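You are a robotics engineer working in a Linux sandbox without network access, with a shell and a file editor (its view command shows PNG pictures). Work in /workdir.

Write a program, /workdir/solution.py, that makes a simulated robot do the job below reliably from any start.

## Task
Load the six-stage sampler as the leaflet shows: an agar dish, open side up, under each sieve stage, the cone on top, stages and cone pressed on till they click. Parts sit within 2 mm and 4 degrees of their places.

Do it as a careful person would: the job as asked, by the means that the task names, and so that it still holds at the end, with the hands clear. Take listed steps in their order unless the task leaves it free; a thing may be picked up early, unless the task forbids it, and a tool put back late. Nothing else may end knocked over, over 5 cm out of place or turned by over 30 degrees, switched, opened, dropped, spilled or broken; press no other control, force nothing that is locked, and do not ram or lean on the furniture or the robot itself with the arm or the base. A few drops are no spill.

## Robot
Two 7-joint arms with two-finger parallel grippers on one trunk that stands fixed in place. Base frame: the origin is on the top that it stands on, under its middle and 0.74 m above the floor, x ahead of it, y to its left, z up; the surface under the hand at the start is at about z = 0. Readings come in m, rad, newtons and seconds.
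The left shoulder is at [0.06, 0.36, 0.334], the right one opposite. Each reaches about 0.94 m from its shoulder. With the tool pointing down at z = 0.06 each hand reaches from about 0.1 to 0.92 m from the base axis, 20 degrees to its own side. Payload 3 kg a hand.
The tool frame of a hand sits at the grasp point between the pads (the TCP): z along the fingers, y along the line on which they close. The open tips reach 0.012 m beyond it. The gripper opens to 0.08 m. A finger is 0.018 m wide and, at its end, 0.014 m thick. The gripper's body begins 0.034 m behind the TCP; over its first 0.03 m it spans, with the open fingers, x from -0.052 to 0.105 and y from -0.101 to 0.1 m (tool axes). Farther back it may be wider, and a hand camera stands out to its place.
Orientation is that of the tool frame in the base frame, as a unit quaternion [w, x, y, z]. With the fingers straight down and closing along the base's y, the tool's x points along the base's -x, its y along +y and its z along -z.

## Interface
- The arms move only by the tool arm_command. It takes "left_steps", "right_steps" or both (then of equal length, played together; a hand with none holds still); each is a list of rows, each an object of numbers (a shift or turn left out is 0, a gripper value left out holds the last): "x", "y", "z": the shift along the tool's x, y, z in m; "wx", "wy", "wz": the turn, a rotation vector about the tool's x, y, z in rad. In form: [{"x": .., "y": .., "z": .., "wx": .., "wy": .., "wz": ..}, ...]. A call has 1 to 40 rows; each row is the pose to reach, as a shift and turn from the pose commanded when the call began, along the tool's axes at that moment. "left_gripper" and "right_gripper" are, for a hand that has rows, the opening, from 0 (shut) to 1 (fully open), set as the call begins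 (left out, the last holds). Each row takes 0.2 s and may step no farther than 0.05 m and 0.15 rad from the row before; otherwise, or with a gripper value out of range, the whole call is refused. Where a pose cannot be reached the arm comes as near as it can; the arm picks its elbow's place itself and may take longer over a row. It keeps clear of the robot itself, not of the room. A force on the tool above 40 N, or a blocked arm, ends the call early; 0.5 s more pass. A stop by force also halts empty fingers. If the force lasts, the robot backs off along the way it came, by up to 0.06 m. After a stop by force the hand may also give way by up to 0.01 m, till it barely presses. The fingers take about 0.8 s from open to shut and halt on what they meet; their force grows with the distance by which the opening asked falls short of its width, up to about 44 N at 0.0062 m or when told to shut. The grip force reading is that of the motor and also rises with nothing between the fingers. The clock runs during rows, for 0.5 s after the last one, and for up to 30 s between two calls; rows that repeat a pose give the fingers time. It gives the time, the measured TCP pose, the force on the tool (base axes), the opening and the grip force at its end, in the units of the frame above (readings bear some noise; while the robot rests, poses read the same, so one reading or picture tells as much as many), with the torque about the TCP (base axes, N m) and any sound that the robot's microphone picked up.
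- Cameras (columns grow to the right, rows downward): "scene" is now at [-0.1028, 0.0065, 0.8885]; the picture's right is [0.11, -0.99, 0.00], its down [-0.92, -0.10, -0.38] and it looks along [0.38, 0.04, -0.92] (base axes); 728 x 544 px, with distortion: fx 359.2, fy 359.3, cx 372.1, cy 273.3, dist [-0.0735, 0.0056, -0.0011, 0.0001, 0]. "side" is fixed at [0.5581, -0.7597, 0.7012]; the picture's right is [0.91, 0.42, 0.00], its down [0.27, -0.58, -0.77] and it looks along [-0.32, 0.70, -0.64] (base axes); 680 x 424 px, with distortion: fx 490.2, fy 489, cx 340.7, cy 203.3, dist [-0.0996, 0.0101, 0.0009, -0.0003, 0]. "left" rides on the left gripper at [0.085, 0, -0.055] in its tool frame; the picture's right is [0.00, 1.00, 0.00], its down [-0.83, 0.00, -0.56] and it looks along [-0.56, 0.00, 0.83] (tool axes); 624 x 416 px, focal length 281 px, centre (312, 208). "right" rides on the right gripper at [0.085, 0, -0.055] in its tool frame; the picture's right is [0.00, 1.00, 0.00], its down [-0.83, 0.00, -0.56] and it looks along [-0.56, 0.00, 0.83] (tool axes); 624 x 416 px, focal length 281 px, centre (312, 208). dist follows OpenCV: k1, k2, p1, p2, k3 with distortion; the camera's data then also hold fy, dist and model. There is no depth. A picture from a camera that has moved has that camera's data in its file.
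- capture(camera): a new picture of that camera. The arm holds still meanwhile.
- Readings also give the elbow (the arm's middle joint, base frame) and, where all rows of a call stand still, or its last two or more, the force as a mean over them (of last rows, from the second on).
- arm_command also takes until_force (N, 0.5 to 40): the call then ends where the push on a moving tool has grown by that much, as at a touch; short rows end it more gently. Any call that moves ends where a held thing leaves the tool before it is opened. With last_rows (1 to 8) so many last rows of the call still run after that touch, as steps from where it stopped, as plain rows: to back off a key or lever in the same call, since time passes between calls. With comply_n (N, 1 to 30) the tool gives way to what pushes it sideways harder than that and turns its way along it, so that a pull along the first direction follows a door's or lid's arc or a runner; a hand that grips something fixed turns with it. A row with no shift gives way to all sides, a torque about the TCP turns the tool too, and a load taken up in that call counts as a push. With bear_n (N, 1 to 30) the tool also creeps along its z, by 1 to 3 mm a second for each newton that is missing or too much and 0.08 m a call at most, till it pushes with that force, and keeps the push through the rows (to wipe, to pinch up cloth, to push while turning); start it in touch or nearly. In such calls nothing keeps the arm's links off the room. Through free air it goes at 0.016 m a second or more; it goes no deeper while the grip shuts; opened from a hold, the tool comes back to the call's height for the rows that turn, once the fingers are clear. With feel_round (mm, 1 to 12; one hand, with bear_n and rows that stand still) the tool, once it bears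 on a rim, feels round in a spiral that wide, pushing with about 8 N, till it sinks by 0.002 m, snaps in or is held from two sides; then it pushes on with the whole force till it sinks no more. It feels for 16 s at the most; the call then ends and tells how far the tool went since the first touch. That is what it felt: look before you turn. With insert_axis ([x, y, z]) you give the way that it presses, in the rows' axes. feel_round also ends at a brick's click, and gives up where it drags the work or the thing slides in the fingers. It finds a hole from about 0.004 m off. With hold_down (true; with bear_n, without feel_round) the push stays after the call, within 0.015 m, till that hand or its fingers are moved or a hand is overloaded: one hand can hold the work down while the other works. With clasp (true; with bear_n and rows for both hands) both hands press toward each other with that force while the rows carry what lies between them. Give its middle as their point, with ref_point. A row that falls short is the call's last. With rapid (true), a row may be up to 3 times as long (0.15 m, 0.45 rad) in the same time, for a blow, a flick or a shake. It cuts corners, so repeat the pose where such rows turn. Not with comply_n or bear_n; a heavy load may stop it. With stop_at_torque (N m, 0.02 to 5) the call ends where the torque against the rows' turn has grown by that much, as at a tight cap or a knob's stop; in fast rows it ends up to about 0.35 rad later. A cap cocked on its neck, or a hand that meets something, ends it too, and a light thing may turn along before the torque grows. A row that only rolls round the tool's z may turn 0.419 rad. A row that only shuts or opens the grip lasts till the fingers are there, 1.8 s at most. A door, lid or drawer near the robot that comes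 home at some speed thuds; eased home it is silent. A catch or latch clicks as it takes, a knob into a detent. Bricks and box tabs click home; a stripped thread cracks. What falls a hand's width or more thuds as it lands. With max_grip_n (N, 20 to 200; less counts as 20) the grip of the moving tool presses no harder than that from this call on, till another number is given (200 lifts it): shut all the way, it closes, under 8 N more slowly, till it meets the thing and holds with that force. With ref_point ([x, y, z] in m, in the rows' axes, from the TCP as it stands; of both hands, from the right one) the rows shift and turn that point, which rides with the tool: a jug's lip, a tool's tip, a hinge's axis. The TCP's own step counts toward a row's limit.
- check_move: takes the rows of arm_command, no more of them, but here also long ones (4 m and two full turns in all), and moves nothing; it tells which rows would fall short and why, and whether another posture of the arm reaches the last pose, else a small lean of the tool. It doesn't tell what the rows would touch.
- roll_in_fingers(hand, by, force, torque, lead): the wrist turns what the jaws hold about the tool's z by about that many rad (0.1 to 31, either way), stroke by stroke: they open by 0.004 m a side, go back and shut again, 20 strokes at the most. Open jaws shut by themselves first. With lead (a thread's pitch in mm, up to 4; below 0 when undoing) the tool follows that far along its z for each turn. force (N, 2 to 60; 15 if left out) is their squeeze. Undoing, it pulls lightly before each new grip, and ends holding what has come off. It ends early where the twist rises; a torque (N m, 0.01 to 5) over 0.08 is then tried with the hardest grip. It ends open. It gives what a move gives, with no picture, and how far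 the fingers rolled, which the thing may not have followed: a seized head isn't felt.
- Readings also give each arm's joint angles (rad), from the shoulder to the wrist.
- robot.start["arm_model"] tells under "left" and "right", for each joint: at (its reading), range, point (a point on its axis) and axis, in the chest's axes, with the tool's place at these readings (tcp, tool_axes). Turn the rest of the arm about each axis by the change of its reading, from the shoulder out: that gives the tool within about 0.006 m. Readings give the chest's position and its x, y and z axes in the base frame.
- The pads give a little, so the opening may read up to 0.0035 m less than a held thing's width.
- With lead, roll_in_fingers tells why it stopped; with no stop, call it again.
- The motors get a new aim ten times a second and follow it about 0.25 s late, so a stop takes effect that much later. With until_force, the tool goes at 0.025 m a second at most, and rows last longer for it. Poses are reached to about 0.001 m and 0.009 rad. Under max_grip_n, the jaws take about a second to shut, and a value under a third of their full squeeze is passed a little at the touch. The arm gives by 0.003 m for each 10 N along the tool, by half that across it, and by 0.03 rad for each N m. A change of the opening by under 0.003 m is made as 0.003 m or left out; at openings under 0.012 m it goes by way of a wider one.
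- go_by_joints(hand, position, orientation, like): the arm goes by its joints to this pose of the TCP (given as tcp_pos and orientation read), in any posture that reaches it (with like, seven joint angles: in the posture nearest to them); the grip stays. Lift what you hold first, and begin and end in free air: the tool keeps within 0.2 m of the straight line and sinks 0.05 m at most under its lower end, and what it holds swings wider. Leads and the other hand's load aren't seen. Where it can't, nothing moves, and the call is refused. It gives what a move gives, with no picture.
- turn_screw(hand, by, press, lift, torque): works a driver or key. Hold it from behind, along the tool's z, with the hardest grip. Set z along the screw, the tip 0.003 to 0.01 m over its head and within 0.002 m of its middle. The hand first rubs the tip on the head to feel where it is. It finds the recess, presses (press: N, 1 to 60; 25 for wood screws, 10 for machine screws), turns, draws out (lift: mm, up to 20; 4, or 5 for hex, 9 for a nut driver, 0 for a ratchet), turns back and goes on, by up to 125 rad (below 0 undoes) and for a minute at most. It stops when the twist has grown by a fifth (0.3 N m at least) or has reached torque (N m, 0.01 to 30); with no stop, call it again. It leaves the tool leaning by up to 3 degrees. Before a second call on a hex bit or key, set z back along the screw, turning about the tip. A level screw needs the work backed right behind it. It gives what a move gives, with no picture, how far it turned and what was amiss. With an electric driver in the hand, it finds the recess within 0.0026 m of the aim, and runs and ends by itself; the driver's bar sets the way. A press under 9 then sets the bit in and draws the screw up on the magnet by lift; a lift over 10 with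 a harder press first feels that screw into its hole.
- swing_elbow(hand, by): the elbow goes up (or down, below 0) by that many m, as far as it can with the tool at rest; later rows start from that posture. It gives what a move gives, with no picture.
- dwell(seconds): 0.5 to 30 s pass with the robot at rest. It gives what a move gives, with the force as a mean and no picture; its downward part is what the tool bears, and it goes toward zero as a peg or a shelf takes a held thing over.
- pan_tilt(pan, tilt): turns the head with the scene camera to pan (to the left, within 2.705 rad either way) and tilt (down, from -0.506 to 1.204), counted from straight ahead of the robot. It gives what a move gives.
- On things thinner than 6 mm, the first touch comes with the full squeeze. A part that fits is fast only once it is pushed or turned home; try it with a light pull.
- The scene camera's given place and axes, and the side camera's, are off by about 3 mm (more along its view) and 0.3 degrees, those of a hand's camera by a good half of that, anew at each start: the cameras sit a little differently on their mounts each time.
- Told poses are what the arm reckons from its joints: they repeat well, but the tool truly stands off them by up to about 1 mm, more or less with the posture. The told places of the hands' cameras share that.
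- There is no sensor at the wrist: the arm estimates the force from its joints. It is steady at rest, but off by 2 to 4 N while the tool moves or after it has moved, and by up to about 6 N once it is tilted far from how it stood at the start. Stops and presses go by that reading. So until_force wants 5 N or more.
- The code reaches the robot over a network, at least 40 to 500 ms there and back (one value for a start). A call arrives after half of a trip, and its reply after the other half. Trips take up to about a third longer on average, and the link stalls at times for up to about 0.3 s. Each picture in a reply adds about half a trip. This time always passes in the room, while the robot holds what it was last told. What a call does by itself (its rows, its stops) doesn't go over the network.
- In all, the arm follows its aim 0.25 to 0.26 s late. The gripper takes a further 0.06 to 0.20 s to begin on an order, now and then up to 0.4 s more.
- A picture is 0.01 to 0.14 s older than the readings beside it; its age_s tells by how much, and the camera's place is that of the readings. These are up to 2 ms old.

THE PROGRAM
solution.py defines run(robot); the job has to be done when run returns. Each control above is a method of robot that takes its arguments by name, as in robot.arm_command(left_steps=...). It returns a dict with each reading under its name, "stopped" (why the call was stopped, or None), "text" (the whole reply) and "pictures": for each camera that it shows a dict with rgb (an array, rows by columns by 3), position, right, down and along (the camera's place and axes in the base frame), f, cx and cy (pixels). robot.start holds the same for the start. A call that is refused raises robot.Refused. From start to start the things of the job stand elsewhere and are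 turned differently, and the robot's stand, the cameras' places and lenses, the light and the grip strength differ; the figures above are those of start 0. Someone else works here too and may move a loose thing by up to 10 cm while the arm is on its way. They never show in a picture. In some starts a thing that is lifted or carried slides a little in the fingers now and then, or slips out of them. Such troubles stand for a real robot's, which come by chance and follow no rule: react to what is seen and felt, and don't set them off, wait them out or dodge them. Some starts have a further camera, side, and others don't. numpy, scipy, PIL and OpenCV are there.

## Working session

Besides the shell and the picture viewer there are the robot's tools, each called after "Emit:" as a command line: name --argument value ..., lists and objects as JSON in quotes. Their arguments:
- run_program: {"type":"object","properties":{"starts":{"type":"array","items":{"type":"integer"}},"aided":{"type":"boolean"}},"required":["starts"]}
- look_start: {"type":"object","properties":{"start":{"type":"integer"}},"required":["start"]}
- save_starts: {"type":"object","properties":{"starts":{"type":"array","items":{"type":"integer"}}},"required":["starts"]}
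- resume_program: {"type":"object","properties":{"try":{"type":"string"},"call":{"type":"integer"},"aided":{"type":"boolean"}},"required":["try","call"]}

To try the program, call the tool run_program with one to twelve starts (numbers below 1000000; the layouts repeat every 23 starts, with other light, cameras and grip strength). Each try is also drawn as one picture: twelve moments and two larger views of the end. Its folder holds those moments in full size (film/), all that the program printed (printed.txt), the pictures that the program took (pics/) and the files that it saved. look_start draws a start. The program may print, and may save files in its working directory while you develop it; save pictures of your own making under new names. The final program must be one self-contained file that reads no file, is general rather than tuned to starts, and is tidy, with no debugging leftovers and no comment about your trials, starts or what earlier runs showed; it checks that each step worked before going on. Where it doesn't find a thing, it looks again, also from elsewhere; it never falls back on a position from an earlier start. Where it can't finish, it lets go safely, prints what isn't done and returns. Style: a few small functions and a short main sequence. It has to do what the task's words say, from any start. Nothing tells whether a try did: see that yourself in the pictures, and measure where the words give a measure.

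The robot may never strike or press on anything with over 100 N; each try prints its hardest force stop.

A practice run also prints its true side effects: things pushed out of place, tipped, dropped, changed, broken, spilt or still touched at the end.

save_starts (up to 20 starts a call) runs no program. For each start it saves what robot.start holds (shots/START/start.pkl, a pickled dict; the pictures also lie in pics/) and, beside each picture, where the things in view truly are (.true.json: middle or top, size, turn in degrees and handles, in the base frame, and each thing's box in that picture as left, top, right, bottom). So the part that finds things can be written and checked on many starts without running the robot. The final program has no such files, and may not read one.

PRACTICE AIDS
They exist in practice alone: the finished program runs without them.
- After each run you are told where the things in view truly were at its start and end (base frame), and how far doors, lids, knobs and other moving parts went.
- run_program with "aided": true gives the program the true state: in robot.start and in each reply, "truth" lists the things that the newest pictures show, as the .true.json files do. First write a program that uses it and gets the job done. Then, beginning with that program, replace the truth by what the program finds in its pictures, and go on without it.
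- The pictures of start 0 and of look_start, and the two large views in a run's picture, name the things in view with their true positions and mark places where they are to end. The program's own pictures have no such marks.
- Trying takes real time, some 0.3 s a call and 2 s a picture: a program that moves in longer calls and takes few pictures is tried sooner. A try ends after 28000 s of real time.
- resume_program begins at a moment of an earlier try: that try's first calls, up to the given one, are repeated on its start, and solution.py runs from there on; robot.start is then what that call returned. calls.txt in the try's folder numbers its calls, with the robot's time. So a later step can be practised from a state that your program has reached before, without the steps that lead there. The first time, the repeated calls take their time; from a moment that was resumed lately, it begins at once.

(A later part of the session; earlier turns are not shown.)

```bash
cd /workdir && sed -n 1,520p sol.py
```

```text
"""Load the six-stage air sampler: an agar dish and a sieve stage in turn, then the inlet cone.

A pose of a hand is [x, y, z, yaw, lean]. At lean 0 the fingers point straight down; with more, the wrist
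tips toward the yaw's direction and the camera rises. The fingers always close along a level line.
A part's place is its foot, the middle of its underside.
"""
from collections import Counter, namedtuple
from contextlib import suppress
from copy import copy
from itertools import groupby, islice, product

import cv2
import numpy as np
from scipy.spatial import KDTree
from scipy.spatial.transform import Rotation

UP = np.array([0.0, 0.0, 1.0])
STAGES = ("black", "purple", "blue", "green", "yellow", "red")  # numbers 6 to 1 of the leaflet
ORDER = [name for colour in STAGES for name in ("dish", colour)] + ["cone"]
BASE_SEAT, PITCH, TRAY_FLOOR = 0.034, 0.024, 0.004
HOVER = 0.06
PRESS = 32  # N

# grip: width between the fingers. Heights over the foot: tip, the fingers' lowest; waist, where they grip; face, where they press.
# tilts: at which it can lie when it has fallen. profile: the outside as (radius, height).
# edges: circles as (radius, height, the side on which a camera sees them).
Shape = namedtuple("Shape", "radius height grip tip waist face tilts profile edges")
NEAR, FAR, ALL = 1, -1, 0
AGAR_EDGE, DISH_RIM = (0.0177, 0.007, FAR), (0.0199, 0.014, FAR)
DISH = Shape(0.02, 0.014, 0.04, 0.0068, 0.007, None, (1.5, np.pi), [(0.019, 0), (0.0195, 0.007), (0.02, 0.014)],
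             [(0.0191, 0, NEAR), AGAR_EDGE, (0.018, 0.014, NEAR), DISH_RIM])
STAGE = Shape(0.0275, 0.03, 0.055, 0.005, 0.012, PITCH, (np.pi / 2, np.pi),
              [(0.0275, 0), (0.0275, 0.024), (0.023, 0.024), (0.023, 0.03)],
              [(0.0266, 0, NEAR), (0.0272, 0.0235, FAR), (0.0205, 0.024, FAR), (0.0206, 0.03, NEAR), (0.023, 0.03, FAR)])
CONE = Shape(0.0275, 0.052, 0.025, 0.034, 0.043, 0.052, (1.93,),
             [(0.0275, 0), (0.0275, 0.012), (0.0125, 0.032), (0.0125, 0.052)],
             [(0.0101, 0.052, ALL), (0.0125, 0.052, ALL), (0.0125, 0.032, NEAR), (0.0275, 0.012, NEAR), (0.027, 0, NEAR)])
SHAPES = {"dish": DISH, "cone": CONE, **dict.fromkeys(STAGES, STAGE)}
BASE_HOLE = [(0.0048, 0, ALL)]

# How a part looks from above: rings as (colour, height, inner radius, outer radius).
RINGS = {"dish": [("agar", 0.008, 0, 0.016), ("ground", 0.008, 0.024, 0.028)],
         "cone": [("dark", 0.05, 0, 0.006), ("light", 0.05, 0.013, 0.018), ("grey", 0.016, 0.012, 0.024), ("ground", 0.016, 0.036, 0.044)],
         **{colour: [("pale", 0.026, 0, 0.015), (colour, 0.026, 0.022, 0.027)] for colour in STAGES}}
COLOURS = {"dish": "agar", "cone": "grey", **{colour: colour for colour in STAGES}}

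CELL = 0.002
GRID = np.mgrid[-0.1:0.86:CELL, -0.66:0.8:CELL, 0:1][..., 0].transpose(1, 2, 0)

SIDE = {"left": 1, "right": -1}
SHOULDER = {hand: np.array([0.06, 0.36 * side, 0.334]) for hand, side in SIDE.items()}
LOOKOUTS = {"left": np.array([[0.39, 0.46, 0.44, 0, 0.6], [0.55, 0.34, 0.42, 0, 0.6], [0.25, 0.6, 0.42, 1.2, 0.5]]),
            "right": np.array([[0.4, -0.28, 0.44, 0, 0.6], [0.58, -0.12, 0.42, 0, 0.6], [0.3, -0.06, 0.42, 1.2, 0.6]])}
MARGINS = (0.005, 0.002, -0.002, -0.006)  # kept at a part; below 0, the backs of the fingers may brush its neighbours
LEEWAY = 0.004  # kept on a planned way, which may turn out tighter by twice that
LEANS = (-0.3, -0.15, 0, 0.15, 0.3, 0.45, 0.6, 0.72, 0.82, 0.92)
FILLED = 0.42  # the least score of a fallen part

Part = namedtuple("Part", "name foot tilt facing", defaults=(0, 0))  # a fallen part is tilted toward the way it faces
Hold = namedtuple("Hold", "lean ahead height")  # the hand's lean, and its place as seen from the held part's foot
Plan = namedtuple("Plan", "arm part take target yaw hold")  # yaw and hold are those at the target


class Setback(Exception):
    """A step did not work out."""


class Lost(Setback):
    """A part got away from the fingers."""


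def unit(v):
    return v / (np.linalg.norm(v, axis=-1, keepdims=True) + 1e-12)


def heading(angle):
    return np.stack([np.cos(angle), np.sin(angle), 0 * angle], -1)


def stand(shape, tilt):
    """How high the waist of a tilted part is over its lowest point."""
    return max(radius * abs(np.sin(tilt)) + (shape.waist - height) * np.cos(tilt) for radius, height in shape.profile)


def skin(shape, tilt, facing=0.0):
    """Points on the outside of a fallen part, from the spot under its waist; of a dish, only on the agar."""
    rings = [radius * CIRCLE[::3] + (height - shape.waist) * UP for radius, height in shape.profile[:2 if shape is DISH else None]]
    return Rotation.from_euler("ZY", [facing, tilt]).apply(np.vstack(rings)) + stand(shape, tilt) * UP


CIRCLE = heading(np.linspace(0, 2 * np.pi, 60, endpoint=False))
SWAY = 0.0013 * np.sin(np.linspace(0, np.pi, 40))[:, None] ** 0.5 * heading(np.arange(40) / 2)  # a spiral out and back


# ---------------------------------------------------------------- pictures

def colour_masks(rgb):
    """Sort the pixels by colour, with the blue bench top as the white balance."""
    r, g, b = rgb.reshape(-1, 3).T
    bench = (b > 1.3 * r) & (b < 2.3 * r) & (g > 1.05 * r) & (g > 40)
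    gain = np.array([0.44, 0.52, 0.68]) / np.median(rgb.reshape(-1, 3)[bench], 0) if bench.any() else 1 / 255
    h, s, v = cv2.split(cv2.cvtColor(cv2.GaussianBlur(np.float32(rgb * gain), (0, 0), 0.6), cv2.COLOR_RGB2HSV))

    def hue(middle, width, saturation):
        return (abs((h - middle + 180) % 360 - 180) < width) & (s > saturation)

    masks = dict(bench=hue(220, 18, 0.22) & (s < 0.55) & (v > 0.25), grey=s < 0.25, pale=(s < 0.3) & (v > 0.45),
                 dark=np.clip((0.42 - v) / 0.16, 0, 1), light=v > 0.33, black=(v < 0.38) & (s * v < 0.13), purple=hue(268, 25, 0.3),
                 blue=hue(222, 18, 0.5), green=hue(140, 35, 0.3), yellow=hue(48, 22, 0.3), red=hue(356, 18, 0.35))
    masks["agar"] = np.maximum(hue(50, 25, 0.14), 0.8 * (masks["grey"] & (v > 0.85)))  # white where it mirrors a lamp
    masks["ground"] = np.maximum(masks["bench"], 0.85 * (masks["grey"] & (v > 0.22) & (v < 0.65)))
    return {name: np.float32(mask) for name, mask in masks.items()}


def peaks(score, least):
    """The peaks of a plan, highest first, as (score, place)."""
    found = (score == cv2.dilate(score, np.ones((15, 15)))) & (score > least)
    return sorted(zip(score[found], GRID[found]), key=lambda peak: -peak[0])


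class View:
    """A picture and its camera, the latter moved by shift."""

    def __init__(self, picture, shift=0.0):
        self.picture = picture
        self.eye = np.array(picture["position"]) + shift
        self.axes = np.array([picture["right"], picture["down"], picture["along"]])
        rgb = np.float32(picture["rgb"]) + 1
        self.tones = np.sqrt(cv2.GaussianBlur(rgb, (0, 0), 0.8))
        self.masks = colour_masks(rgb)
        self.planes = {}

    def project(self, points):
        lens, local = self.picture, (points - self.eye) @ self.axes.T
        x, y = np.moveaxis(local[..., :2] / np.maximum(local[..., 2:], 0.01), -1, 0)
        if "dist" in lens:
            k1, k2, p1, p2, k3 = lens["dist"]
            r = np.minimum(x * x + y * y, 3)
            gain = 1 + r * (k1 + r * (k2 + r * k3)) + 2 * p1 * y + 2 * p2 * x
            x, y = x * gain + p2 * r, y * gain + p1 * r
        return np.float32(np.stack([lens["cx"] + lens["f"] * x, lens["cy"] + lens.get("fy", lens["f"]) * y], -1))

    def plan(self, colour, height):
        """Where on the level plane at that height the picture has that colour."""
        if height not in self.planes:
            self.planes[height] = self.project(GRID + height * UP)
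        return cv2.remap(self.masks[colour], self.planes[height], None, cv2.INTER_LINEAR)

    def share(self, colour, height, inner, outer):
        """For each place on the bench, how much of a ring round it has that colour."""
        radius = np.hypot(*np.mgrid[-25:26, -25:26]) * CELL
        ring = np.float32((radius >= inner) & (radius <= outer))
        return cv2.filter2D(self.plan(colour, height), -1, ring / ring.sum(), borderType=cv2.BORDER_CONSTANT)

    def likeness(self, rings, level=0.0):
        """For each place, how much it looks like a thing with those rings standing at that height."""
        shares = [self.share(colour, level + height, *radii) for colour, height, *radii in rings
                  if colour != "ground" or level < BASE_SEAT]
        return cv2.GaussianBlur(np.prod(shares, 0), (0, 0), 1.0)

    def spots(self, name, level=0.0):
        """Places that look like that part standing upright, each with its score."""
        return peaks(self.likeness(RINGS[name], level), 0.36 if name == "cone" else 0.52)

    def cover(self, colour, points):
        """For each set of points, how much of it has that colour."""
        return cv2.remap(self.masks[colour], self.project(points), None, cv2.INTER_LINEAR).mean(-1)

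    def contrast(self, pixels, across):
        sides = [cv2.remap(self.tones, pixels + step, None, cv2.INTER_LINEAR, borderMode=cv2.BORDER_REPLICATE)
                 for step in (across, -across)]
        return np.sqrt(np.linalg.norm(sides[0] - sides[1], axis=-1)).mean(-1)


def outline(view, edges, foot):
    """Points on the edges in sight, from the foot, and the way across each edge in the picture."""
    facing = CIRCLE @ (view.eye - foot)
    points = np.vstack([radius * CIRCLE[side * (facing - radius) >= 0] + height * UP for radius, height, side in edges])
    along = view.project(foot + points + 0.02 * np.cross(UP, points)) - view.project(foot + points)
    return points, np.float32(unit(along[:, ::-1] * [1, -1]))


def sharpness(view, edge, foot):
    points, across = outline(view, [edge], foot)
    return view.contrast(view.project(foot + points[None]), across)[0]


def search(score, count):
    """So many numbers between about -1 and 1 that score highest, and their score."""
    random = np.random.default_rng(0)
    tries = random.uniform(-1, 1, (3000, count)) * random.random((3000, 1)) ** 0.5
    for spread in 0.05 * 0.75 ** np.arange(12):
        best = tries[np.argsort(-score(tries))[:20]]
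        a, b, c = best[random.integers(20, size=(3, 200))]
        tries = np.vstack([best, a + (b - c) * random.choice([0, 0.5], (200, 1)) + random.normal(0, spread, a.shape)])
    return best[0], score(best[:1])[0]


def fit(view, edges, foot, freedom):
    """Move the edges onto those in the picture; each row of freedom is a largest [shift, turn] to try.

    Gives the foot's place, the turn and the contrast there.
    """
    points, across = outline(view, edges, foot)

    def score(tries):
        moves = tries @ freedom
        turned = points @ Rotation.from_rotvec(-moves[:, 3:]).as_matrix()
        return view.contrast(view.project(foot + moves[:, None, :3] + turned), across)

    best, contrast = search(score, len(freedom))
    return foot + best @ freedom[:, :3], best @ freedom[:, 3:], contrast


def centre(view, edges, foot, within):
    """The exact place of an upright thing whose height is known."""
    return fit(view, edges, foot, within * np.eye(6)[:2])[0]


def lying(views, name, foot, tilt):
    """How a part with that tilt best fills a patch of its colour near foot, in the clearest views; gives (score, part)."""
    points, colour = skin(SHAPES[name], tilt), COLOURS[name]
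    inner, outer = points + np.multiply.outer([-0.002, 0.006], unit(points - points.mean(0)))

    def score(tries):
        places = foot + 0.03 * (tries * [1, 1, 0])[:, None]
        turns = Rotation.from_rotvec(-5 * tries * UP).as_matrix()
        fills = [view.cover(colour, places + inner @ turns) - 0.8 * view.cover(colour, places + outer @ turns) for view in views]
        return np.sort(fills, 0)[-4:].mean(0)

    best, fill = search(score, 3)
    return fill, Part(name, foot + 0.03 * best * [1, 1, 0], tilt, 5 * best[2])


# ---------------------------------------------------------------- the bench

def block(x0, x1, y0, y1, top):
    """Points that fill a box standing on the bench."""
    sides = [np.linspace(a, b, int((b - a) / 0.009) + 2) for a, b in ((x0, x1), (y0, y1))]
    return np.stack(np.meshgrid(*sides, np.arange(top, 0, -0.02)), -1).reshape(-1, 3)


def column(foot, radius, height):
    return np.vstack([foot + radius * CIRCLE[::2] + z * UP for z in np.arange(height, 0, -0.015)])


def solid(part):
    shape = SHAPES[part.name]
    return part.foot + skin(shape, part.tilt, part.facing) if part.tilt else column(part.foot, shape.radius, shape.height)


def sampler_model():
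    """Base plate and hose, round the sampler's axis."""
    hose = np.array([[0.03, 0, 0.027], [0.06, 0, 0.027], [0.1, -0.009, 0.022], [0.14, -0.022, 0.017], [0.175, -0.04, 0.014],
                     [0.2, -0.063, 0.014], [0.24, -0.132, 0.014], [0.275, -0.211, 0.02], [0.293, -0.29, 0.038]])
    line = np.linspace(hose[:-1], hose[1:], 10, endpoint=False).reshape(-1, 3)
    return [block(-0.05, 0.05, -0.05, 0.05, 0.012), *(block(x - 0.005, x + 0.005, y - 0.005, y + 0.005, top) for x, y, top in line)]


SAMPLER = sampler_model()
PUMP = [block(0.236, 0.356, -0.458, -0.292, 0.086)]
TRAY = [block(-0.095, 0.095, -0.135, 0.135, TRAY_FLOOR), *(block(x, x, -0.135, 0.135, 0.009) for x in (-0.095, 0.095)),
        *(block(-0.095, 0.095, y, y, 0.009) for y in (-0.135, 0.135))]
LEAFLET = [block(0, 0.193, -0.21, 0.21, 0.008) @ np.array([[1, 0, 1.38], [0, 1, 0], [0, 0, 1]])]
BODY = [block(-0.11, 0.076, -0.028, 0.028, 0.012) + 0.1 * UP, column(0 * UP, 0.047, 0.09),
        column(0.1 * UP, 0.022, 0.7) @ np.array([[1, 0, 0], [0, 1, 0], [-0.17, 0, 1]]) + [0.015, 0, 0],
        *(column(shoulder * [1, 1, 0], *size) for shoulder in SHOULDER.values() for size in ((0.085, 0.13), (0.072, 0.2)))]


def cells(points):
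    """Points on the bench as OpenCV's pixels of a plan."""
    return np.int32(np.round((points - GRID[0, 0]) / CELL))[:, [1, 0]]


def footprint(pieces, shape=GRID.shape[:2]):
    plan = np.zeros(shape, np.float32)
    for piece in pieces:
        cv2.fillConvexPoly(plan, cv2.convexHull(cells(piece)), 1)
    return plan


def match(bare, model, taken=(), attached=()):
    """Lay a model where its outline fits the bare bench best, away from taken pieces; gives its origin and pieces."""
    free = cv2.erode(1 - footprint(taken), np.ones((75, 75)))
    reach, band = int(np.linalg.norm(np.vstack(model), axis=1).max() / CELL) + 5, np.ones((7, 7))
    results = []
    for angle in np.radians(np.arange(-35, 36)):
        turn = Rotation.from_rotvec(angle * UP)
        stamp = footprint([turn.apply(piece) + GRID[reach, reach] for piece in model], (2 * reach + 1,) * 2)
        rim = cv2.dilate(stamp, band) + 0.8 * cv2.erode(stamp, band) - 2 * stamp
        score = free * cv2.filter2D(bare, -1, rim, borderType=cv2.BORDER_CONSTANT)
        results.append((score.max(), GRID.reshape(-1, 3)[score.argmax()], turn))
    _, origin, turn = max(results, key=lambda result: result[0])
    return origin, [origin + turn.apply(piece) for piece in (*attached, *model)]


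class Bench:
    """What stands where, as the views show it when so many parts are loaded."""

    def __init__(self, views, loaded=0, sampler=None, misses=()):
        plans = [view.plan("bench", 0.006) for view in views]
        self.bare = np.max(plans, 0)
        bare = np.float32(np.average(plans, 0, [view.eye[2] ** -2 for view in views]))
        self.sampler = sampler or match(bare, SAMPLER, attached=PUMP)
        self.axis, self.loaded, self.misses, self.margin = self.sampler[0], loaded, misses, MARGINS[0]
        leaflet = match(bare, LEAFLET)[1]
        tray = match(bare, TRAY, taken=[*leaflet, *BODY])[1]
        self.fixtures = np.vstack([*BODY, *self.sampler[1], *tray, *leaflet])
        self.tray = footprint(tray)
        top = cv2.morphologyEx(np.maximum(self.bare, self.tray), cv2.MORPH_CLOSE, np.ones((45, 45)))
        self.top = cv2.erode(top * (1 - footprint([*leaflet, *self.sampler[1][:2]])), np.ones((7, 7))) > 0.5
        self.top &= (np.linalg.norm(GRID, axis=-1) > 0.07) & (GRID[..., 0] < self.axis[0] + 0.42)
        self.parts = self.find_upright(views, ORDER[loaded:])
        for name in (Counter(ORDER[loaded:]) - Counter(part.name for part in self.parts)):
            self.parts += self.find_fallen(views, name)

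    @property
    def seat_height(self):
        return BASE_SEAT + PITCH * (self.loaded // 2)

    @property
    def tower(self):
        return column(self.axis, STAGE.radius, self.seat_height + DISH.height)

    def plausible(self, view, foot):
        """On the bench, not seen through in any view, and not in line with the tower."""
        j, i = cells(foot[None])[0]
        sight = foot + np.linspace(0, self.tower[0, 2] / view.eye[2], 20)[:, None] * (view.eye - foot)
        return (self.top[i, j] and cv2.getRectSubPix(self.bare, (13, 13), (int(j), int(i))).mean() < 0.95
                and np.linalg.norm((sight - self.axis)[:, :2], axis=1).min() > 0.03)

    def missed(self, part, within=0.03):
        """How often a hand has come in vain for such a part near that place."""
        return sum(miss.name == part.name and miss.tilt == part.tilt and np.linalg.norm(miss.foot - part.foot) < within
                   for miss in self.misses)

    def find_upright(self, views, wanted):
        """The best sightings of the wanted parts; after a miss, such sightings count for less."""
        def doubt(name, foot):
            return 0.13 * min(3, self.missed(Part(name, foot), np.inf)) + 0.32 * self.missed(Part(name, foot))

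        seen = [(score - 0.2 * np.linalg.norm(foot - view.eye) - doubt(name, foot), name, foot, view)
                for name in sorted(set(wanted)) for view in views for score, foot in view.spots(name) if self.plausible(view, foot)]
        parts = []
        for score, name, foot, view in sorted(seen, key=lambda sighting: -sighting[0]):
            if score > 0 and name in wanted and all(np.linalg.norm(foot - part.foot) > 0.036 for part in parts):
                parts.append(Part(name, centre(view, SHAPES[name].edges, self.ground(foot), 0.004)))
                wanted.remove(name)
        return parts

    def find_fallen(self, views, name):
        """The part on its side or upside down, if a patch of its colour has that shape."""
        patch = [(COLOURS[name], 0.02, 0, 0.012), ("ground", 0.02, 0.042, 0.05)]
        others = [solid(part) for part in self.parts if SHAPES[part.name].radius >= SHAPES[name].radius]
        known = cv2.dilate(footprint([self.tower, *BODY, *others]), np.ones((11, 11)))
        score = np.sort([view.likeness(patch) for view in views], 0)[-3:].mean(0) * self.top * (1 - known)
        fits = [lying(views, name, self.ground(foot), tilt) for _, foot in peaks(score, 0.3)[:4] for tilt in SHAPES[name].tilts]
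        return [part for fill, part in sorted(fits, key=lambda result: -result[0]) if fill - 0.08 * self.missed(part) > FILLED][:1]

    def ground(self, place):
        j, i = cells(place[None])[0]
        return place + TRAY_FLOOR * self.tray[i, j] * UP

    def at_turn_of(self, part):
        """The bench with nothing loose but that part, and the tower a little higher than when the part is due."""
        later = copy(self)
        later.parts, later.loaded = [part], len(ORDER) + 1 - ORDER[::-1].index(part.name)
        return later

    def free_places(self, near, away_from):
        """Roomy places on the bare bench in easy reach, the nearest first."""
        free = cv2.erode(np.uint8(self.top & (self.bare > 0.5) & (GRID[..., 0] > 0.1)), np.ones((41, 41))) > 0
        places = GRID[::20, ::20][free[::20, ::20]]
        reach = np.minimum(distance("left", places), distance("right", places))
        room = np.minimum(self.obstacles().query(places + 0.02 * UP)[0], np.linalg.norm(places - away_from, axis=1) / 2)
        cost = np.linalg.norm(places - near, axis=1) + 8 * np.maximum(0.09 - room, 0) + 4 * np.maximum(abs(reach - 0.41) - 0.1, 0)
        return places[np.argsort(cost)]

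    def obstacles(self, without=(), tower=True):
        parts = [solid(part) for part in self.parts if not any(part is other for other in without)]
        return KDTree(np.vstack([self.fixtures, *parts, *([self.tower] if tower else [])]))


# ---------------------------------------------------------------- planning

def tool_axes(poses):
    return Rotation.from_euler("ZY", poses[..., 3:] + [0, np.pi]).as_matrix()


def lifted(pose, by):
    return pose + np.multiply.outer(by, [0, 0, 1, 0, 0])


def bearing(hand, point):
    return np.arctan2(point[1] - SHOULDER[hand][1], point[0] - SHOULDER[hand][0])


def distance(hand, points):
    return np.linalg.norm(points[..., :2] - SHOULDER[hand][:2], axis=-1)


def holding(foot, yaw, hold):
    """The pose in which a held part stands at foot."""
    return np.r_[foot + hold.ahead * heading(yaw) + hold.height * UP, yaw, hold.lean]


def lowest(lean, tips=0.004):
    """How low the leaning hand may go: its body and camera off the bench, its finger tips that high."""
    s, c = np.sin(lean), np.cos(lean)
    return max(tips + 0.012 * c + 0.009 * abs(s), 0.005 + 0.053 * s - 0.044 * c, 0.004 - 0.106 * s - 0.042 * c)


def fresh_hold(shape, lean, tilt=0):
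    """An upright part is held as low as can be, a fallen one at its waist."""
    return Hold(lean, 0.003 * np.sin(lean), max(stand(shape, tilt), lowest(lean)) if tilt else lowest(lean, shape.tip))


def handlings(part):
    """Ways to handle a part, as (cost, hold at taking, hold at putting).

    By leaning back, the hand turns a fallen part from upside down onto its side, or from its side upright.
    """
    shape = SHAPES[part.name]
    for hold in (fresh_hold(shape, lean, part.tilt) for lean in LEANS):
        yield max(hold.lean, -6 * hold.lean), hold, hold
    if part.tilt:
        for lean, back in [(0.95, -0.57)] if part.tilt == np.pi else [(0.92, -0.35), (0.72, -0.4), (0.45, -0.45)]:
            hold, turn = fresh_hold(shape, lean, part.tilt), lean - back
            ahead, _, up = Rotation.from_euler("Y", -turn).apply([hold.ahead, 0, hold.height - stand(shape, part.tilt)])
            yield -8 * turn, hold, Hold(back, ahead, max(up + stand(shape, part.tilt - turn), lowest(back)))


def posture(hand, poses):
    """The arm with its elbow straight up: the wrist's place and the axes of the elbow, the forearm and the wrist."""
    z = tool_axes(poses)[..., 2]
    flange = poses[:, :3] - 0.207 * z - SHOULDER[hand]
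    forearm = flange * [1, 1, 0]
    for _ in range(6):
        hinge = unit(np.cross(forearm, z))
        span = flange - 0.088 * np.cross(z, hinge)
        length, elbow = np.linalg.norm(span, axis=1, keepdims=True), unit(np.cross(UP, span))
        dip = np.arccos(np.minimum((0.393 ** 2 + length ** 2 - 0.327 ** 2) / (2 * 0.393 * length), 1)) + 0.212
        forearm = unit(span * np.cos(dip) + np.cross(elbow, span) * np.sin(dip))
    return SHOULDER[hand] + span, elbow, forearm, hinge


def joint_angles(hand, pose):
    wrist, elbow, forearm, hinge = np.vstack(posture(hand, pose[None]))
    upper = Rotation.from_rotvec(-0.255 * elbow).apply(wrist - SHOULDER[hand] - 0.384 * forearm + 0.0825 * np.cross(elbow, forearm))
    axes = unit(np.array([[0, 1, 0], UP, elbow, upper, elbow, forearm, hinge, *tool_axes(pose).T[[2, 1]]]))
    angles = np.arctan2(np.sum(np.cross(axes[:-2], axes[2:]) * axes[1:-1], 1), np.sum(axes[:-2] * axes[2:], 1))
    angles[::2] *= -SIDE[hand]
    angles[6] -= 2 * np.pi * (angles[6] > 2.3)
    return angles


def arm_balls(hand, poses):
    """Balls round the arm, and the least reach that its joints have to spare."""
    (wrist, elbow, forearm, hinge), z = posture(hand, poses), tool_axes(poses)[..., 2]
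    length, bend = np.linalg.norm(wrist - SHOULDER[hand], axis=1), np.sum(np.cross(forearm, z) * hinge, 1)
    spare = np.min([0.4 * (length - 0.195), 0.71 - length, 0.1 * (bend - 0.1), 0.1 * (np.sum(hinge * elbow, 1) - 0.15)])
    flange, bulge = poses[:, :3] - 0.207 * z, wrist - SIDE[hand] * 0.075 * hinge
    balls = [(flange + k * z, radius) for k, radius in ((-0.04, 0.054), (0, 0.054), (0.04, 0.046), (0.08, 0.046))]
    balls += [(bulge - k * forearm, 0.062) for k in (0, 0.06, 0.12)]
    return balls + [(wrist - k * forearm, 0.068) for k in (0, 0.2, 0.26, 0.32)], spare


def hand_boxes(hand, opening):
    """Body, bracket, camera, wrist handle and fingers as [lowest corner, highest corner] in the tool's frame."""
    y = opening / 2
    finger = np.array([[[-0.009, y, 0.003], [0.009, y + 0.016, 0.012]], [[-0.01, y, -0.01], [0.01, y + 0.021, 0.003]],
                       [[-0.011, y, -0.034], [0.011, y + 0.028, -0.01]]])
    body = [[[-0.027, -0.103, -0.1], [0.027, 0.103, -0.032]], [[-0.054, -0.021, -0.09], [0, 0.021, -0.044]],
            [[0, -0.017, -0.085], [0.106, 0.017, -0.042]], [[-0.03, 0, -0.152], [0.03, 0.09 * SIDE[hand], -0.1]]]
    return np.sort(np.vstack([body, finger, finger * [1, -1, 1]]), 1)


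def clearance(hand, poses, opening, obstacles, load=0.0):
    """The least gap that arm, hand and a load hanging so deep keep; below 0 also if a pose is out of reach."""
    balls, spare = arm_balls(hand, poses)
    balls += [(poses[:, :3] + (0.018 - load) * UP, 0.042)] if load else []
    gap = min(0.022, spare, *(obstacles.query(middle, distance_upper_bound=0.1)[0].min() - radius for middle, radius in balls))
    low, high = hand_boxes(hand, opening).transpose(1, 0, 2)
    for pose, tool in zip(poses, tool_axes(poses)):
        if gap > -LEEWAY:
            near = obstacles.data[obstacles.query_ball_point(pose[:3] - 0.065 * tool[:, 2], 0.14)]
            beyond = abs(((near - pose[:3]) @ tool)[:, None] - (low + high) / 2) - (high - low) / 2
            gap = (np.linalg.norm(beyond.clip(0), axis=-1) + beyond.max(-1).clip(None, 0)).min(initial=gap)
    return gap


def jaws(shape, margin):
    """How far the fingers open to take such a part."""
    return shape.grip + (0.01 if margin >= 0 else 0.005)


def stations(hand, foot, hold, opening, obstacles, margin=MARGINS[0]):
    """The poses in which the hand can come straight down to a part at foot, cheapest first, as (cost, pose)."""
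    found = []
    for twist in SIDE[hand] * np.arange(-2.85, 1.9, 0.15 if margin > 0 else 0.075):
        pose = holding(foot, bearing(hand, foot) + twist, hold)
        gap = clearance(hand, lifted(pose, [0, HOVER / 2]), opening + 2 * min(margin, 0), obstacles) - max(margin, 0)
        if gap > 0 and clearance(hand, lifted(pose, [HOVER]), opening, obstacles) > LEEWAY:
            found.append((0.2 * abs(twist) + 0.013 / min(gap + 0.001, 0.013) - 1, pose))
    return sorted(found, key=lambda station: station[0])


def polar(hand, pose):
    """A pose as seen from the shoulder: bearing, distance, height, yaw beyond the bearing, lean."""
    return np.r_[bearing(hand, pose), distance(hand, pose), pose[2], pose[3] - bearing(hand, pose), pose[4]]


def sweep(hand, *corners):
    """Steps through polar poses, so swinging round the shoulder."""
    steps = []
    for a, b in zip(corners, corners[1:]):
        way, turn = np.linalg.norm((b - a)[:3] * [max(a[1], b[1]), 1, 1]), np.hypot((b - a)[[0, 3]].sum(), (b - a)[4])
        steps.extend(np.linspace(a, b, int(np.ceil(max(way / 0.035, turn / 0.12))) + 1)[1:])
    swing, reach, height, twist, lean = np.transpose(steps or corners[-1:])
    return np.c_[SHOULDER[hand][:2] + reach[:, None] * heading(swing)[:, :2], height, swing + twist, lean]
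```

```bash
cd /workdir && sed -n '521,$p' sol.py
```

```text
def routes(hand, start, goal, opening, obstacles, load=0.0, least=LEEWAY):
    """Ways from start to goal: first those that pass well clear, short and low ones foremost, then the tight ones."""
    a, b = polar(hand, start), polar(hand, goal)
    random = np.random.default_rng(0)
    detours = [[np.r_[end[:2], max(end[2], level), end[3:]] for end in (a, b)] for level in (0, 0.12, 0.18, 0.25, 0.32, 0.42)]
    for width in np.linspace(0, 1, 120):
        first, last = [a, b] + width * random.uniform(-1, 1, (2, 1)) * [1, 0, 0, 0, 0]
        progress = np.sort(random.uniform(-0.3, 1.3, (2, 5)).clip(0, 1), 0)
        aside = width * random.uniform([0, -0.03, 0, -0.4, -0.2], [0, 0.1, 0.12, 0.4, 0.2], (2, 5))
        detours.append([first, *(first + progress * (last - first) + aside), last])
    ways = sorted((sweep(hand, a, *detour, b) for detour in detours), key=lambda way: np.sum(1 + 25 * bool(load) * way[:, 2]))
    at_ends, tight = clearance(hand, np.array([start, goal]), opening, obstacles, load), []
    for way in ways:
        gap = clearance(hand, np.vstack([way, (way + [start, *way[:-1]]) / 2]), opening, obstacles, load)
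        if gap > 0.9 * (at_ends if at_ends > 0 else 0.02):
            yield way
        elif gap > least:
            tight.append((gap, way))
    yield from (way for _, way in sorted(tight, key=lambda entry: -entry[0]))


# ---------------------------------------------------------------- the arms

class Rig:
    """The robot, and what it has found out."""

    def __init__(self, robot):
        self.robot = robot
        self.arms = [Arm(self, hand) for hand in SIDE]
        self.sampler = None  # its axis and its pieces
        self.clicks = 0  # joints heard to snap shut, less those heard to pop open
        self.misses = []  # parts as they were expected, where a hand came for them in vain

    def call(self, control, **arguments):
        try:
            reply = getattr(self.robot, control)(**arguments)
        except self.robot.Refused as why:
            raise Setback(f"a move was refused ({why})") from why
        heard = str(reply.get("heard"))
        self.clicks += heard.count("snap") - heard.count("pop")
        return reply

    def look(self, camera, shift=0.0):
        return View(self.call("capture", camera=camera)["pictures"][camera], shift)

    def survey(self, lookouts=1, loaded=0):
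        """The bench as seen from the head and from so many high places of each hand; the hands end at the first of these."""
        views = []
        for arm in self.arms:
            for lookout in LOOKOUTS[arm.hand][lookouts - 1::-1]:
                if np.linalg.norm(arm.pose - lookout) > 0.05:
                    arm.move(lookout, **{f"{arm.hand}_gripper": 1.0})
                views.append(arm.look())
            arm.raise_elbow()
        return Bench([*views, self.look("scene")], loaded, self.sampler, self.misses)


class Arm:
    """One arm with its gripper and camera."""

    def __init__(self, rig, hand):
        self.rig, self.hand, self.reply = rig, hand, rig.robot.start
        self.mount = np.zeros(3)  # how far the camera sits from its told place, in the tool's frame
        self.axis = None  # where this arm finds the sampler's axis
        self.letdowns = []  # poses in which taking a part failed

    def reads(self, name):
        return np.array(self.reply[f"{self.hand}_{name}"])

    @property
    def tool(self):
        return Rotation.from_quat(np.roll(self.reads("orientation"), -1)).as_matrix()

    @property
    def pose(self):
        place, tool = self.reads("tcp_pos"), self.tool
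        twist = np.arctan2(-tool[0, 1], tool[1, 1]) - bearing(self.hand, place)
        return np.r_[place, bearing(self.hand, place) + (twist + np.pi) % (2 * np.pi) - np.pi, np.arctan2(tool[2, 0], -tool[2, 2])]

    def rows(self, poses):
        shifts = (poses[:, :3] - self.reads("tcp_pos")) @ self.tool
        return np.c_[shifts, Rotation.from_matrix(self.tool.T @ tool_axes(poses)).as_rotvec()]

    def steps(self, rows):
        return {f"{self.hand}_steps": [dict(zip(("x", "y", "z", "wx", "wy", "wz"), map(float, row))) for row in rows]}

    def command(self, rows, **options):
        self.reply = self.rig.call("arm_command", **self.steps(rows), **options)

    def shift(self, by, rows=1, **options):
        self.command(np.linspace(0, by @ self.tool, rows + 1)[1:], **options)

    def can_follow(self, poses):
        some = poses[np.unique(np.linspace(0, len(poses) - 1, 38).round().astype(int).tolist() + [poses[:, 2].argmin()])]
        return "fall short" not in self.rig.call("check_move", **self.steps(self.rows(some)))["text"]

    def follow(self, poses, **options):
        for leg in np.array_split(poses, len(poses) // 36 + 1):
            self.command(self.rows(leg), **options)
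            if self.reply["stopped"] or np.linalg.norm((self.pose - leg[-1])[:3]) > 0.012:
                raise Setback(f"the {self.hand} arm did not arrive ({self.reply['stopped'] or 'out of reach'})")

    def move(self, pose, **options):
        self.follow(sweep(self.hand, polar(self.hand, self.pose), polar(self.hand, pose)), **options)

    def lower(self, pose):
        """Go down to the pose or to the first touch; gives the height that is left."""
        count = int(np.clip((self.pose[2] - pose[2]) / 0.002, 5, 40))
        self.command(self.rows(np.linspace(self.pose, pose, count + 1)[1:]), until_force=7)
        return self.pose[2] - pose[2]

    def settle(self, pose):
        """Move there unless something is in the way, and work off what the arm misses it by."""
        for _ in range(5):
            if np.linalg.norm((self.pose - pose) * [1, 1, 0.4, 0, 0.03]) > 0.0005:
                self.move(pose, until_force=9)

    def travel(self, goal, obstacles, load=0.0):
        """Go by a clear way; where it is tight, slowly and ready to stop at a touch."""
        room = self.reads("opening"), obstacles, load
        way = next(filter(self.can_follow, islice(routes(self.hand, self.pose, goal, *room, -LEEWAY), 30)), None)
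        if way is None:
            raise Setback(f"the {self.hand} arm has no clear way")
        gaps = [clearance(self.hand, np.linspace(a, b, 4), *room) for a, b in zip([self.pose, *way], way)]
        for tight, stretch in groupby(range(len(way)), lambda k: gaps[k] < 0.01):
            self.follow(way[list(stretch)], **{"until_force": 12} if tight else {})

    def failed_near(self, pose):
        return sum(np.exp(-np.linalg.norm((pose - other) * [30, 30, 0, 3, 3])) for other in self.letdowns)

    def holds(self, shape):
        return abs(self.reads("opening") - shape.grip) < 0.006

    def raise_elbow(self):
        """The elbow drifts aside as the arm swings, and there the arm is jerky. In small steps, the hand stays put."""
        place = dict(hand=self.hand, position=self.reads("tcp_pos").tolist(), orientation=self.reads("orientation").tolist())
        now, upright = self.reads("joint angles"), joint_angles(self.hand, self.pose)
        with suppress(Setback):
            for angles in np.linspace(now, upright, round(abs(upright - now).max() / 0.45) + 1)[1:]:
                self.reply = self.rig.call("go_by_joints", **place, like=angles.tolist())

    def grip(self, opening, **options):
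        self.shift(0 * UP, **{f"{self.hand}_gripper": min(1.0, opening / 0.08)}, **options)

    def look(self):
        return self.rig.look(self.hand, self.tool @ self.mount)


# ---------------------------------------------------------------- the job

def withdraw(arm, obstacles):
    """Back to the lookout, if need be by way of straight up."""
    try:
        arm.travel(LOOKOUTS[arm.hand][0], obstacles)
    except Setback:
        arm.shift(0.1 * UP, 5, until_force=12)
        arm.travel(LOOKOUTS[arm.hand][0], obstacles)


def calibrate(arm, bench):
    """Sight the base's hole from several sides: the lines of sight meet only if the camera's place is right."""
    hole, obstacles, poses = bench.axis + BASE_SEAT * UP, bench.obstacles(), []
    for lean, height in ((0, 0.05), (0.3, 0.1), (0.6, 0.05)):
        around = sorted((pose for cost, pose in stations(arm.hand, hole, Hold(lean, 0, height), 0.08, obstacles) if cost < 0.32),
                        key=lambda pose: pose[3], reverse=lean == 0.3)
        poses += around[:1] + around[-1:]
    left, right = [0.05 * np.eye(5)[:3]], [np.zeros(3)]
    for pose in poses:
        with suppress(Setback):
            arm.travel(pose, obstacles)
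            view = arm.look()
            hole = centre(view, BASE_HOLE, hole, 0.012)
            across = np.eye(3) - np.outer(unit(hole - view.eye), unit(hole - view.eye))
            left.append(across @ np.c_[-arm.tool, np.eye(3)[:, :2]])
            right.append(across @ (view.eye - BASE_SEAT * UP))
    withdraw(arm, obstacles)
    solution = np.linalg.lstsq(np.vstack(left), np.hstack(right), rcond=None)[0]
    if len(left) < 3 or abs(np.vstack(left) @ solution - np.hstack(right)).max() > 0.0015:
        raise Setback("the views of the sampler's base disagree")
    arm.mount, arm.axis = solution[:3], np.r_[solution[3:], 0]


def find_sampler(rig):
    """Find the sampler and let each arm measure it from close by."""
    rig.call("pan_tilt", pan=0.15, tilt=1.15)
    for arm in rig.arms:
        arm.move(np.r_[arm.pose[0] - 0.03, arm.pose[1], 0.45, arm.pose[3:]])
        arm.move(LOOKOUTS[arm.hand][0])
    for lookouts in (1, 2, 3):
        bench = rig.survey(lookouts)
        with suppress(Setback):
            for arm in rig.arms:
                if arm.axis is None:
                    calibrate(arm, bench)
            axis = np.mean([arm.axis for arm in rig.arms], 0)
            return axis, [piece + axis - bench.axis for piece in bench.sampler[1]]
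    raise Setback("the sampler's base was not found")


def choices(arm, bench, part, place, without):
    """The arm's poses for taking the part and for putting it at that place, as (cost, plan)."""
    opening, stretch = jaws(SHAPES[part.name], bench.margin), 3 * max(0, distance(arm.hand, part.foot) - 0.5)
    here, there = (bench.obstacles([part, *without], tower=foot[2] < BASE_SEAT) for foot in (part.foot, place))
    for cost, first, last in handlings(part):
        takes = [(take_cost + 12 * arm.failed_near(take), take)
                 for take_cost, take in stations(arm.hand, part.foot, first, opening, here, bench.margin)
                 if part.tilt in (0, np.pi) or np.cos(take[3] - part.facing) > 0.99]
        puts = stations(arm.hand, place, last, opening, there, bench.margin) if takes else []
        for (take_cost, take), (put_cost, put) in product(takes, puts[:8:3]):
            yield cost + stretch + take_cost + put_cost, Plan(arm, part, take, place, put[3], last)


def plan_move(arms, bench, part, target=None, without=()):
    """How an arm can bring the part to a place on the bench or, with no target, onto the sampler; None if neither can."""
    if part.tilt and target is None:
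        return None
    shape, obstacles = SHAPES[part.name], bench.obstacles([part, *without])
    opening, load = jaws(shape, bench.margin), fresh_hold(shape, 0.6, part.tilt).height
    options = [choice for arm in arms
               for choice in choices(arm, bench, part, arm.axis + bench.seat_height * UP if target is None else target, without)]
    failed = []
    for _, plan in sorted(options, key=lambda option: option[0]):
        arm, take, put = plan.arm, plan.take, holding(plan.target, plan.yaw, plan.hold)
        traits = np.array([SIDE[arm.hand], take[3], 3 * take[4], put[3] / 2])
        if any(np.linalg.norm(traits - other) < 0.28 for other in failed):
            continue
        there = next(routes(arm.hand, arm.pose, lifted(take, HOVER), opening, obstacles), None)
        if there is not None and arm.can_follow(np.vstack([there, take])):
            for onward in islice(routes(arm.hand, there[-1], lifted(put, HOVER), opening, obstacles, load), 2):
                if arm.can_follow(np.vstack([there, onward, put])):
                    return plan
        failed.append(traits)
    return None


def plan_room(arms, bench, part):
    """A move that frees the part: a neighbour out of the way, or else the part itself to a roomier place, righted if fallen."""
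    near = sorted(bench.parts, key=lambda other: np.linalg.norm(other.foot - part.foot))
    count = next((k for k in range(1, 7) if plan_move(arms, bench, part, without=near[1:k])), 1)
    plans = (plan_move(arms, bench, other, place) for other in reversed(near[:count])
             for place in bench.free_places(other.foot, part.foot)[:24 if part.tilt else 9:3])
    return min(islice(filter(None, plans), 8 if part.tilt else 1), key=lambda plan: plan.hold.lean - plan.take[4], default=None)


def plan_anyhow(arms, bench, parts):
    """A move that loads or frees one of the parts, with as much room to spare as can be had."""
    for bench.margin, planner, part in product(MARGINS, (plan_move, plan_room), parts):
        plan = planner(arms, bench, part)
        if plan:
            return plan
    raise Setback("it is out of reach")


def confirm(view, part):
    """The part's exact place in a close view; None if it is not there, or lies otherwise than expected."""
    upright = any(np.linalg.norm((spot - part.foot)[:2]) < 0.014 for _, spot in view.spots(part.name, part.foot[2]))
    foot = centre(view, SHAPES[part.name].edges, part.foot, 0.014)
    if part.name == "dish":  # upside down, it shows no edge of the agar inside its rim
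        upright &= sharpness(view, AGAR_EDGE, foot) > 0.38 * sharpness(view, DISH_RIM, foot)
    if not part.tilt:
        return foot if upright else None
    fill, seen = lying([view], part.name, part.foot, part.tilt)
    return seen.foot if fill > FILLED and not upright else None


def pick(arm, bench, part, pose):
    """Look at the part from close by and close the fingers on it. The try is on record as a failure till it has worked."""
    shape = SHAPES[part.name]
    arm.letdowns.append(pose)
    arm.grip(jaws(shape, bench.margin))
    arm.travel(lifted(pose, HOVER), bench.obstacles([part]))
    arm.rig.misses.append(part)
    foot = confirm(arm.look(), part)
    if foot is None:
        raise Setback("it is not where it was looked for")
    pose = holding(foot, pose[3], fresh_hold(shape, pose[4], part.tilt))
    arm.settle(lifted(pose, 0.03))
    if arm.lower(pose) > 0.003:
        raise Setback("the hand met something on its way down")
    arm.settle(pose)
    arm.grip(0, max_grip_n=20)
    if not arm.holds(shape):
        raise Setback("the fingers did not close on it")
    arm.letdowns.pop()
    arm.rig.misses.pop()


def seen_hold(arm, shape, hold):
    """How the part sits in the fingers now: as before, unless it clearly has slid."""
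    if not arm.holds(shape):
        raise Setback("it left the fingers")
    view, pose = arm.look(), arm.pose
    ahead, side = heading(pose[3]), heading(pose[3] + np.pi / 2)
    foot = pose[:3] - hold.ahead * ahead - hold.height * UP
    freedom = np.array([[*ahead, 0, 0, 0], [*UP, 0, 0, 0], [*np.cross(side, foot - pose[:3]), *side]])
    unmoved = fit(view, shape.edges, foot, freedom * [[0.0012], [0.0015], [0.02]])[2]
    foot, turn, contrast = fit(view, shape.edges, foot, freedom * [[0.01], [0.012], [0.3]])
    if contrast < (1.06 + 0.5 * abs(turn @ side)) * unmoved:
        return hold
    hand = Rotation.from_rotvec(-turn).apply(pose[:3] - foot)
    return Hold(pose[4] - turn @ side, hand @ ahead, hand[2])


def seat(arm, shape, place, yaw, hold):
    """Lower the held part into its seat; where it catches on the rim, look again and try a little to and fro."""
    for offset in (0, 0, 0.0015, -0.0015, 0.003, -0.003):
        hold = seen_hold(arm, shape, hold)
        pose = holding(place + offset * heading(yaw), yaw, hold)
        with suppress(Setback):
            arm.settle(lifted(pose, 0.009))
            if arm.lower(lifted(pose, 0.0005)) < 0.0036 and arm.holds(shape):
                return
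        arm.move(lifted(pose, 0.04))
    raise Setback("it keeps catching on the rim")


def press(arm, pose, joints):
    """Push on the sampler with the finger tips till so many joints have clicked; gives how far over the pose they ended.

    A side force of a few newtons pops the lower joints open. So the hand gives way to it, goes in along the slant
    at which the yielding arm pushes straight down, and eases off to where it truly is. A tight joint is swayed home.
    """
    arm.settle(lifted(pose, 0.009))
    arm.move(lifted(pose, 0.004))
    aim, idle, slant = arm.pose[:3], arm.reads("wrist_force"), -unit(UP + 0.3 * heading(bearing(arm.hand, pose)))
    for _ in range(24):
        force, height = arm.reads("wrist_force") - idle * [1, 1, 0], arm.pose[2] - pose[2]
        if arm.rig.clicks >= joints or arm.reply["stopped"] or height < -0.005 or force[2] > PRESS:
            break
        step = 0.0002 * force * [1, 1, 0] + 0.0013 * (slant if force[2] > 4 else -UP)
        arm.shift(step, 2)
        aim = aim + step
    if arm.rig.clicks < joints and not arm.reply["stopped"]:
        arm.command(SWAY @ arm.tool)
    back = (arm.pose[:3] - aim) * (not arm.reply["stopped"])
    arm.command(np.vstack([np.linspace(0, back, 11)[1:], np.linspace(back, back + 0.005 * UP, 6)[1:]]) @ arm.tool)
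    arm.move(lifted(pose, 0.02))
    return height


def fasten(arm, shape, place, yaw, lean):
    """Press till the part has clicked, and any joint below that has popped open has clicked again."""
    s, c = np.sin(lean), np.cos(lean)
    sunk = min(0.018 * c, (shape.height - shape.face) * c / max(abs(s), 0.01))  # how much of the tips' width lies inside the rim
    tips = Hold(lean, 0.012 * s - np.clip(8 * lean, -1, 1) * (0.009 * c - max(sunk - 0.0105, 0)), shape.face + 0.012 * c + 0.009 * abs(s))
    joints = 1 + round((place[2] - BASE_SEAT) / PITCH)
    arm.grip(0)
    for _ in range(8):
        height = press(arm, holding(place, yaw, tips), joints)
        if arm.rig.clicks >= joints:
            return
        if not -0.005 < height < 0.002:
            raise Setback("it is not in its seat")


def let_go(arm, shape):
    opening = arm.reads("opening")
    arm.grip(np.clip(shape.grip + 0.011, opening, opening + 0.012))
    arm.move(lifted(arm.pose, HOVER))


def set_down(arm, part, place, yaw, hold, obstacles):
    """Stand the held part at that place on the bench, or else right below."""
    shape = SHAPES[part.name]
    try:
        arm.travel(lifted(holding(place, yaw, hold), HOVER), obstacles, hold.height)
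        pose = holding(place, yaw, hold if part.tilt else seen_hold(arm, shape, hold))
        arm.move(lifted(pose, 0.02))
        arm.lower(pose)
    except Setback:
        if arm.holds(shape):
            arm.lower(lifted(arm.pose, hold.height - arm.pose[2]))
        raise


def put_on(arm, shape, place, yaw, hold, obstacles):
    """Put the held part on the sampler."""
    arm.travel(lifted(holding(place, yaw, hold), HOVER), obstacles, hold.height)
    arm.raise_elbow()
    seat(arm, shape, place, yaw, hold)
    if shape.face:
        let_go(arm, shape)
        fasten(arm, shape, place, yaw, hold.lean)


def carry_out(plan, bench):
    """Make the move; whatever comes of it, the hand ends empty at its lookout."""
    arm, part, take, target, yaw, hold = plan
    shape, obstacles = SHAPES[part.name], bench.obstacles([part])
    try:
        pick(arm, bench, part, take)
        with suppress(Setback):
            arm.move(lifted(arm.pose, HOVER))
        if target[2] < BASE_SEAT:
            return set_down(arm, part, target, yaw, hold, obstacles)
        try:
            put_on(arm, shape, target, yaw, hold, obstacles)
        except Setback as why:
            arm.shift(0 * UP, 2)
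            if not arm.holds(shape):
                raise Lost(why) from why
            set_down(arm, part, part.foot, take[3], hold, obstacles)
            raise
    finally:
        with suppress(Setback):
            let_go(arm, shape)
        with suppress(Setback):
            withdraw(arm, obstacles)


def free_cramped_parts(rig):
    """Move parts that the growing tower would cut off to roomier places."""
    for _ in range(8):
        bench = rig.survey()
        cramped = (part for part in bench.parts if not part.tilt and not plan_move(rig.arms, bench.at_turn_of(part), part))
        plan = next(filter(None, (plan_room(rig.arms, bench, part) for part in cramped)), None)
        if not plan:
            return
        with suppress(Setback):
            carry_out(plan, bench)


def next_move(rig, loaded, on_tower):
    """Look and plan; where that gives no easy move, look from more places and try harder. Gives the plan and the bench."""
    for lookouts in (1, 3, 3):
        bench = rig.survey(lookouts, loaded)
        parts = [Part(ORDER[loaded], bench.axis + (bench.seat_height + 0.002) * UP)] * on_tower
        parts += sorted((part for part in bench.parts if part.name == ORDER[loaded]),
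                        key=lambda part: np.linalg.norm(part.foot - bench.axis) + part.tilt)
        for plan in filter(None, (plan_move(rig.arms, bench, part) for part in parts)):
            return plan, bench
        if lookouts > 1:
            if parts:
                return plan_anyhow(rig.arms, bench, parts), bench
            rig.misses.clear()
    raise Setback("it is nowhere to be seen")


def load_next(rig, loaded):
    """Bring the next part of the leaflet onto the sampler. A part that got away is first looked for on the tower."""
    on_tower = False
    for _ in range(14):
        plan, bench = next_move(rig, loaded, on_tower)
        try:
            carry_out(plan, bench)
            if plan.target[2] >= BASE_SEAT:
                return
        except Setback as why:
            if rig.clicks > loaded // 2:
                return
            print(f"Another try with the {plan.part.name} part: {why}.")
            on_tower = isinstance(why, Lost)
    raise Setback("it failed too often")


def run(robot):
    rig, loaded = Rig(robot), 0
    try:
        rig.sampler = find_sampler(rig)
        free_cramped_parts(rig)
        for loaded in range(len(ORDER)):
            load_next(rig, loaded)
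        print(f"The sampler is loaded; {rig.clicks} of its {len(STAGES) + 1} joints have clicked.")
    except Setback as why:
        print(f"Not loaded: {', '.join(ORDER[loaded:])}; {why}.")
```

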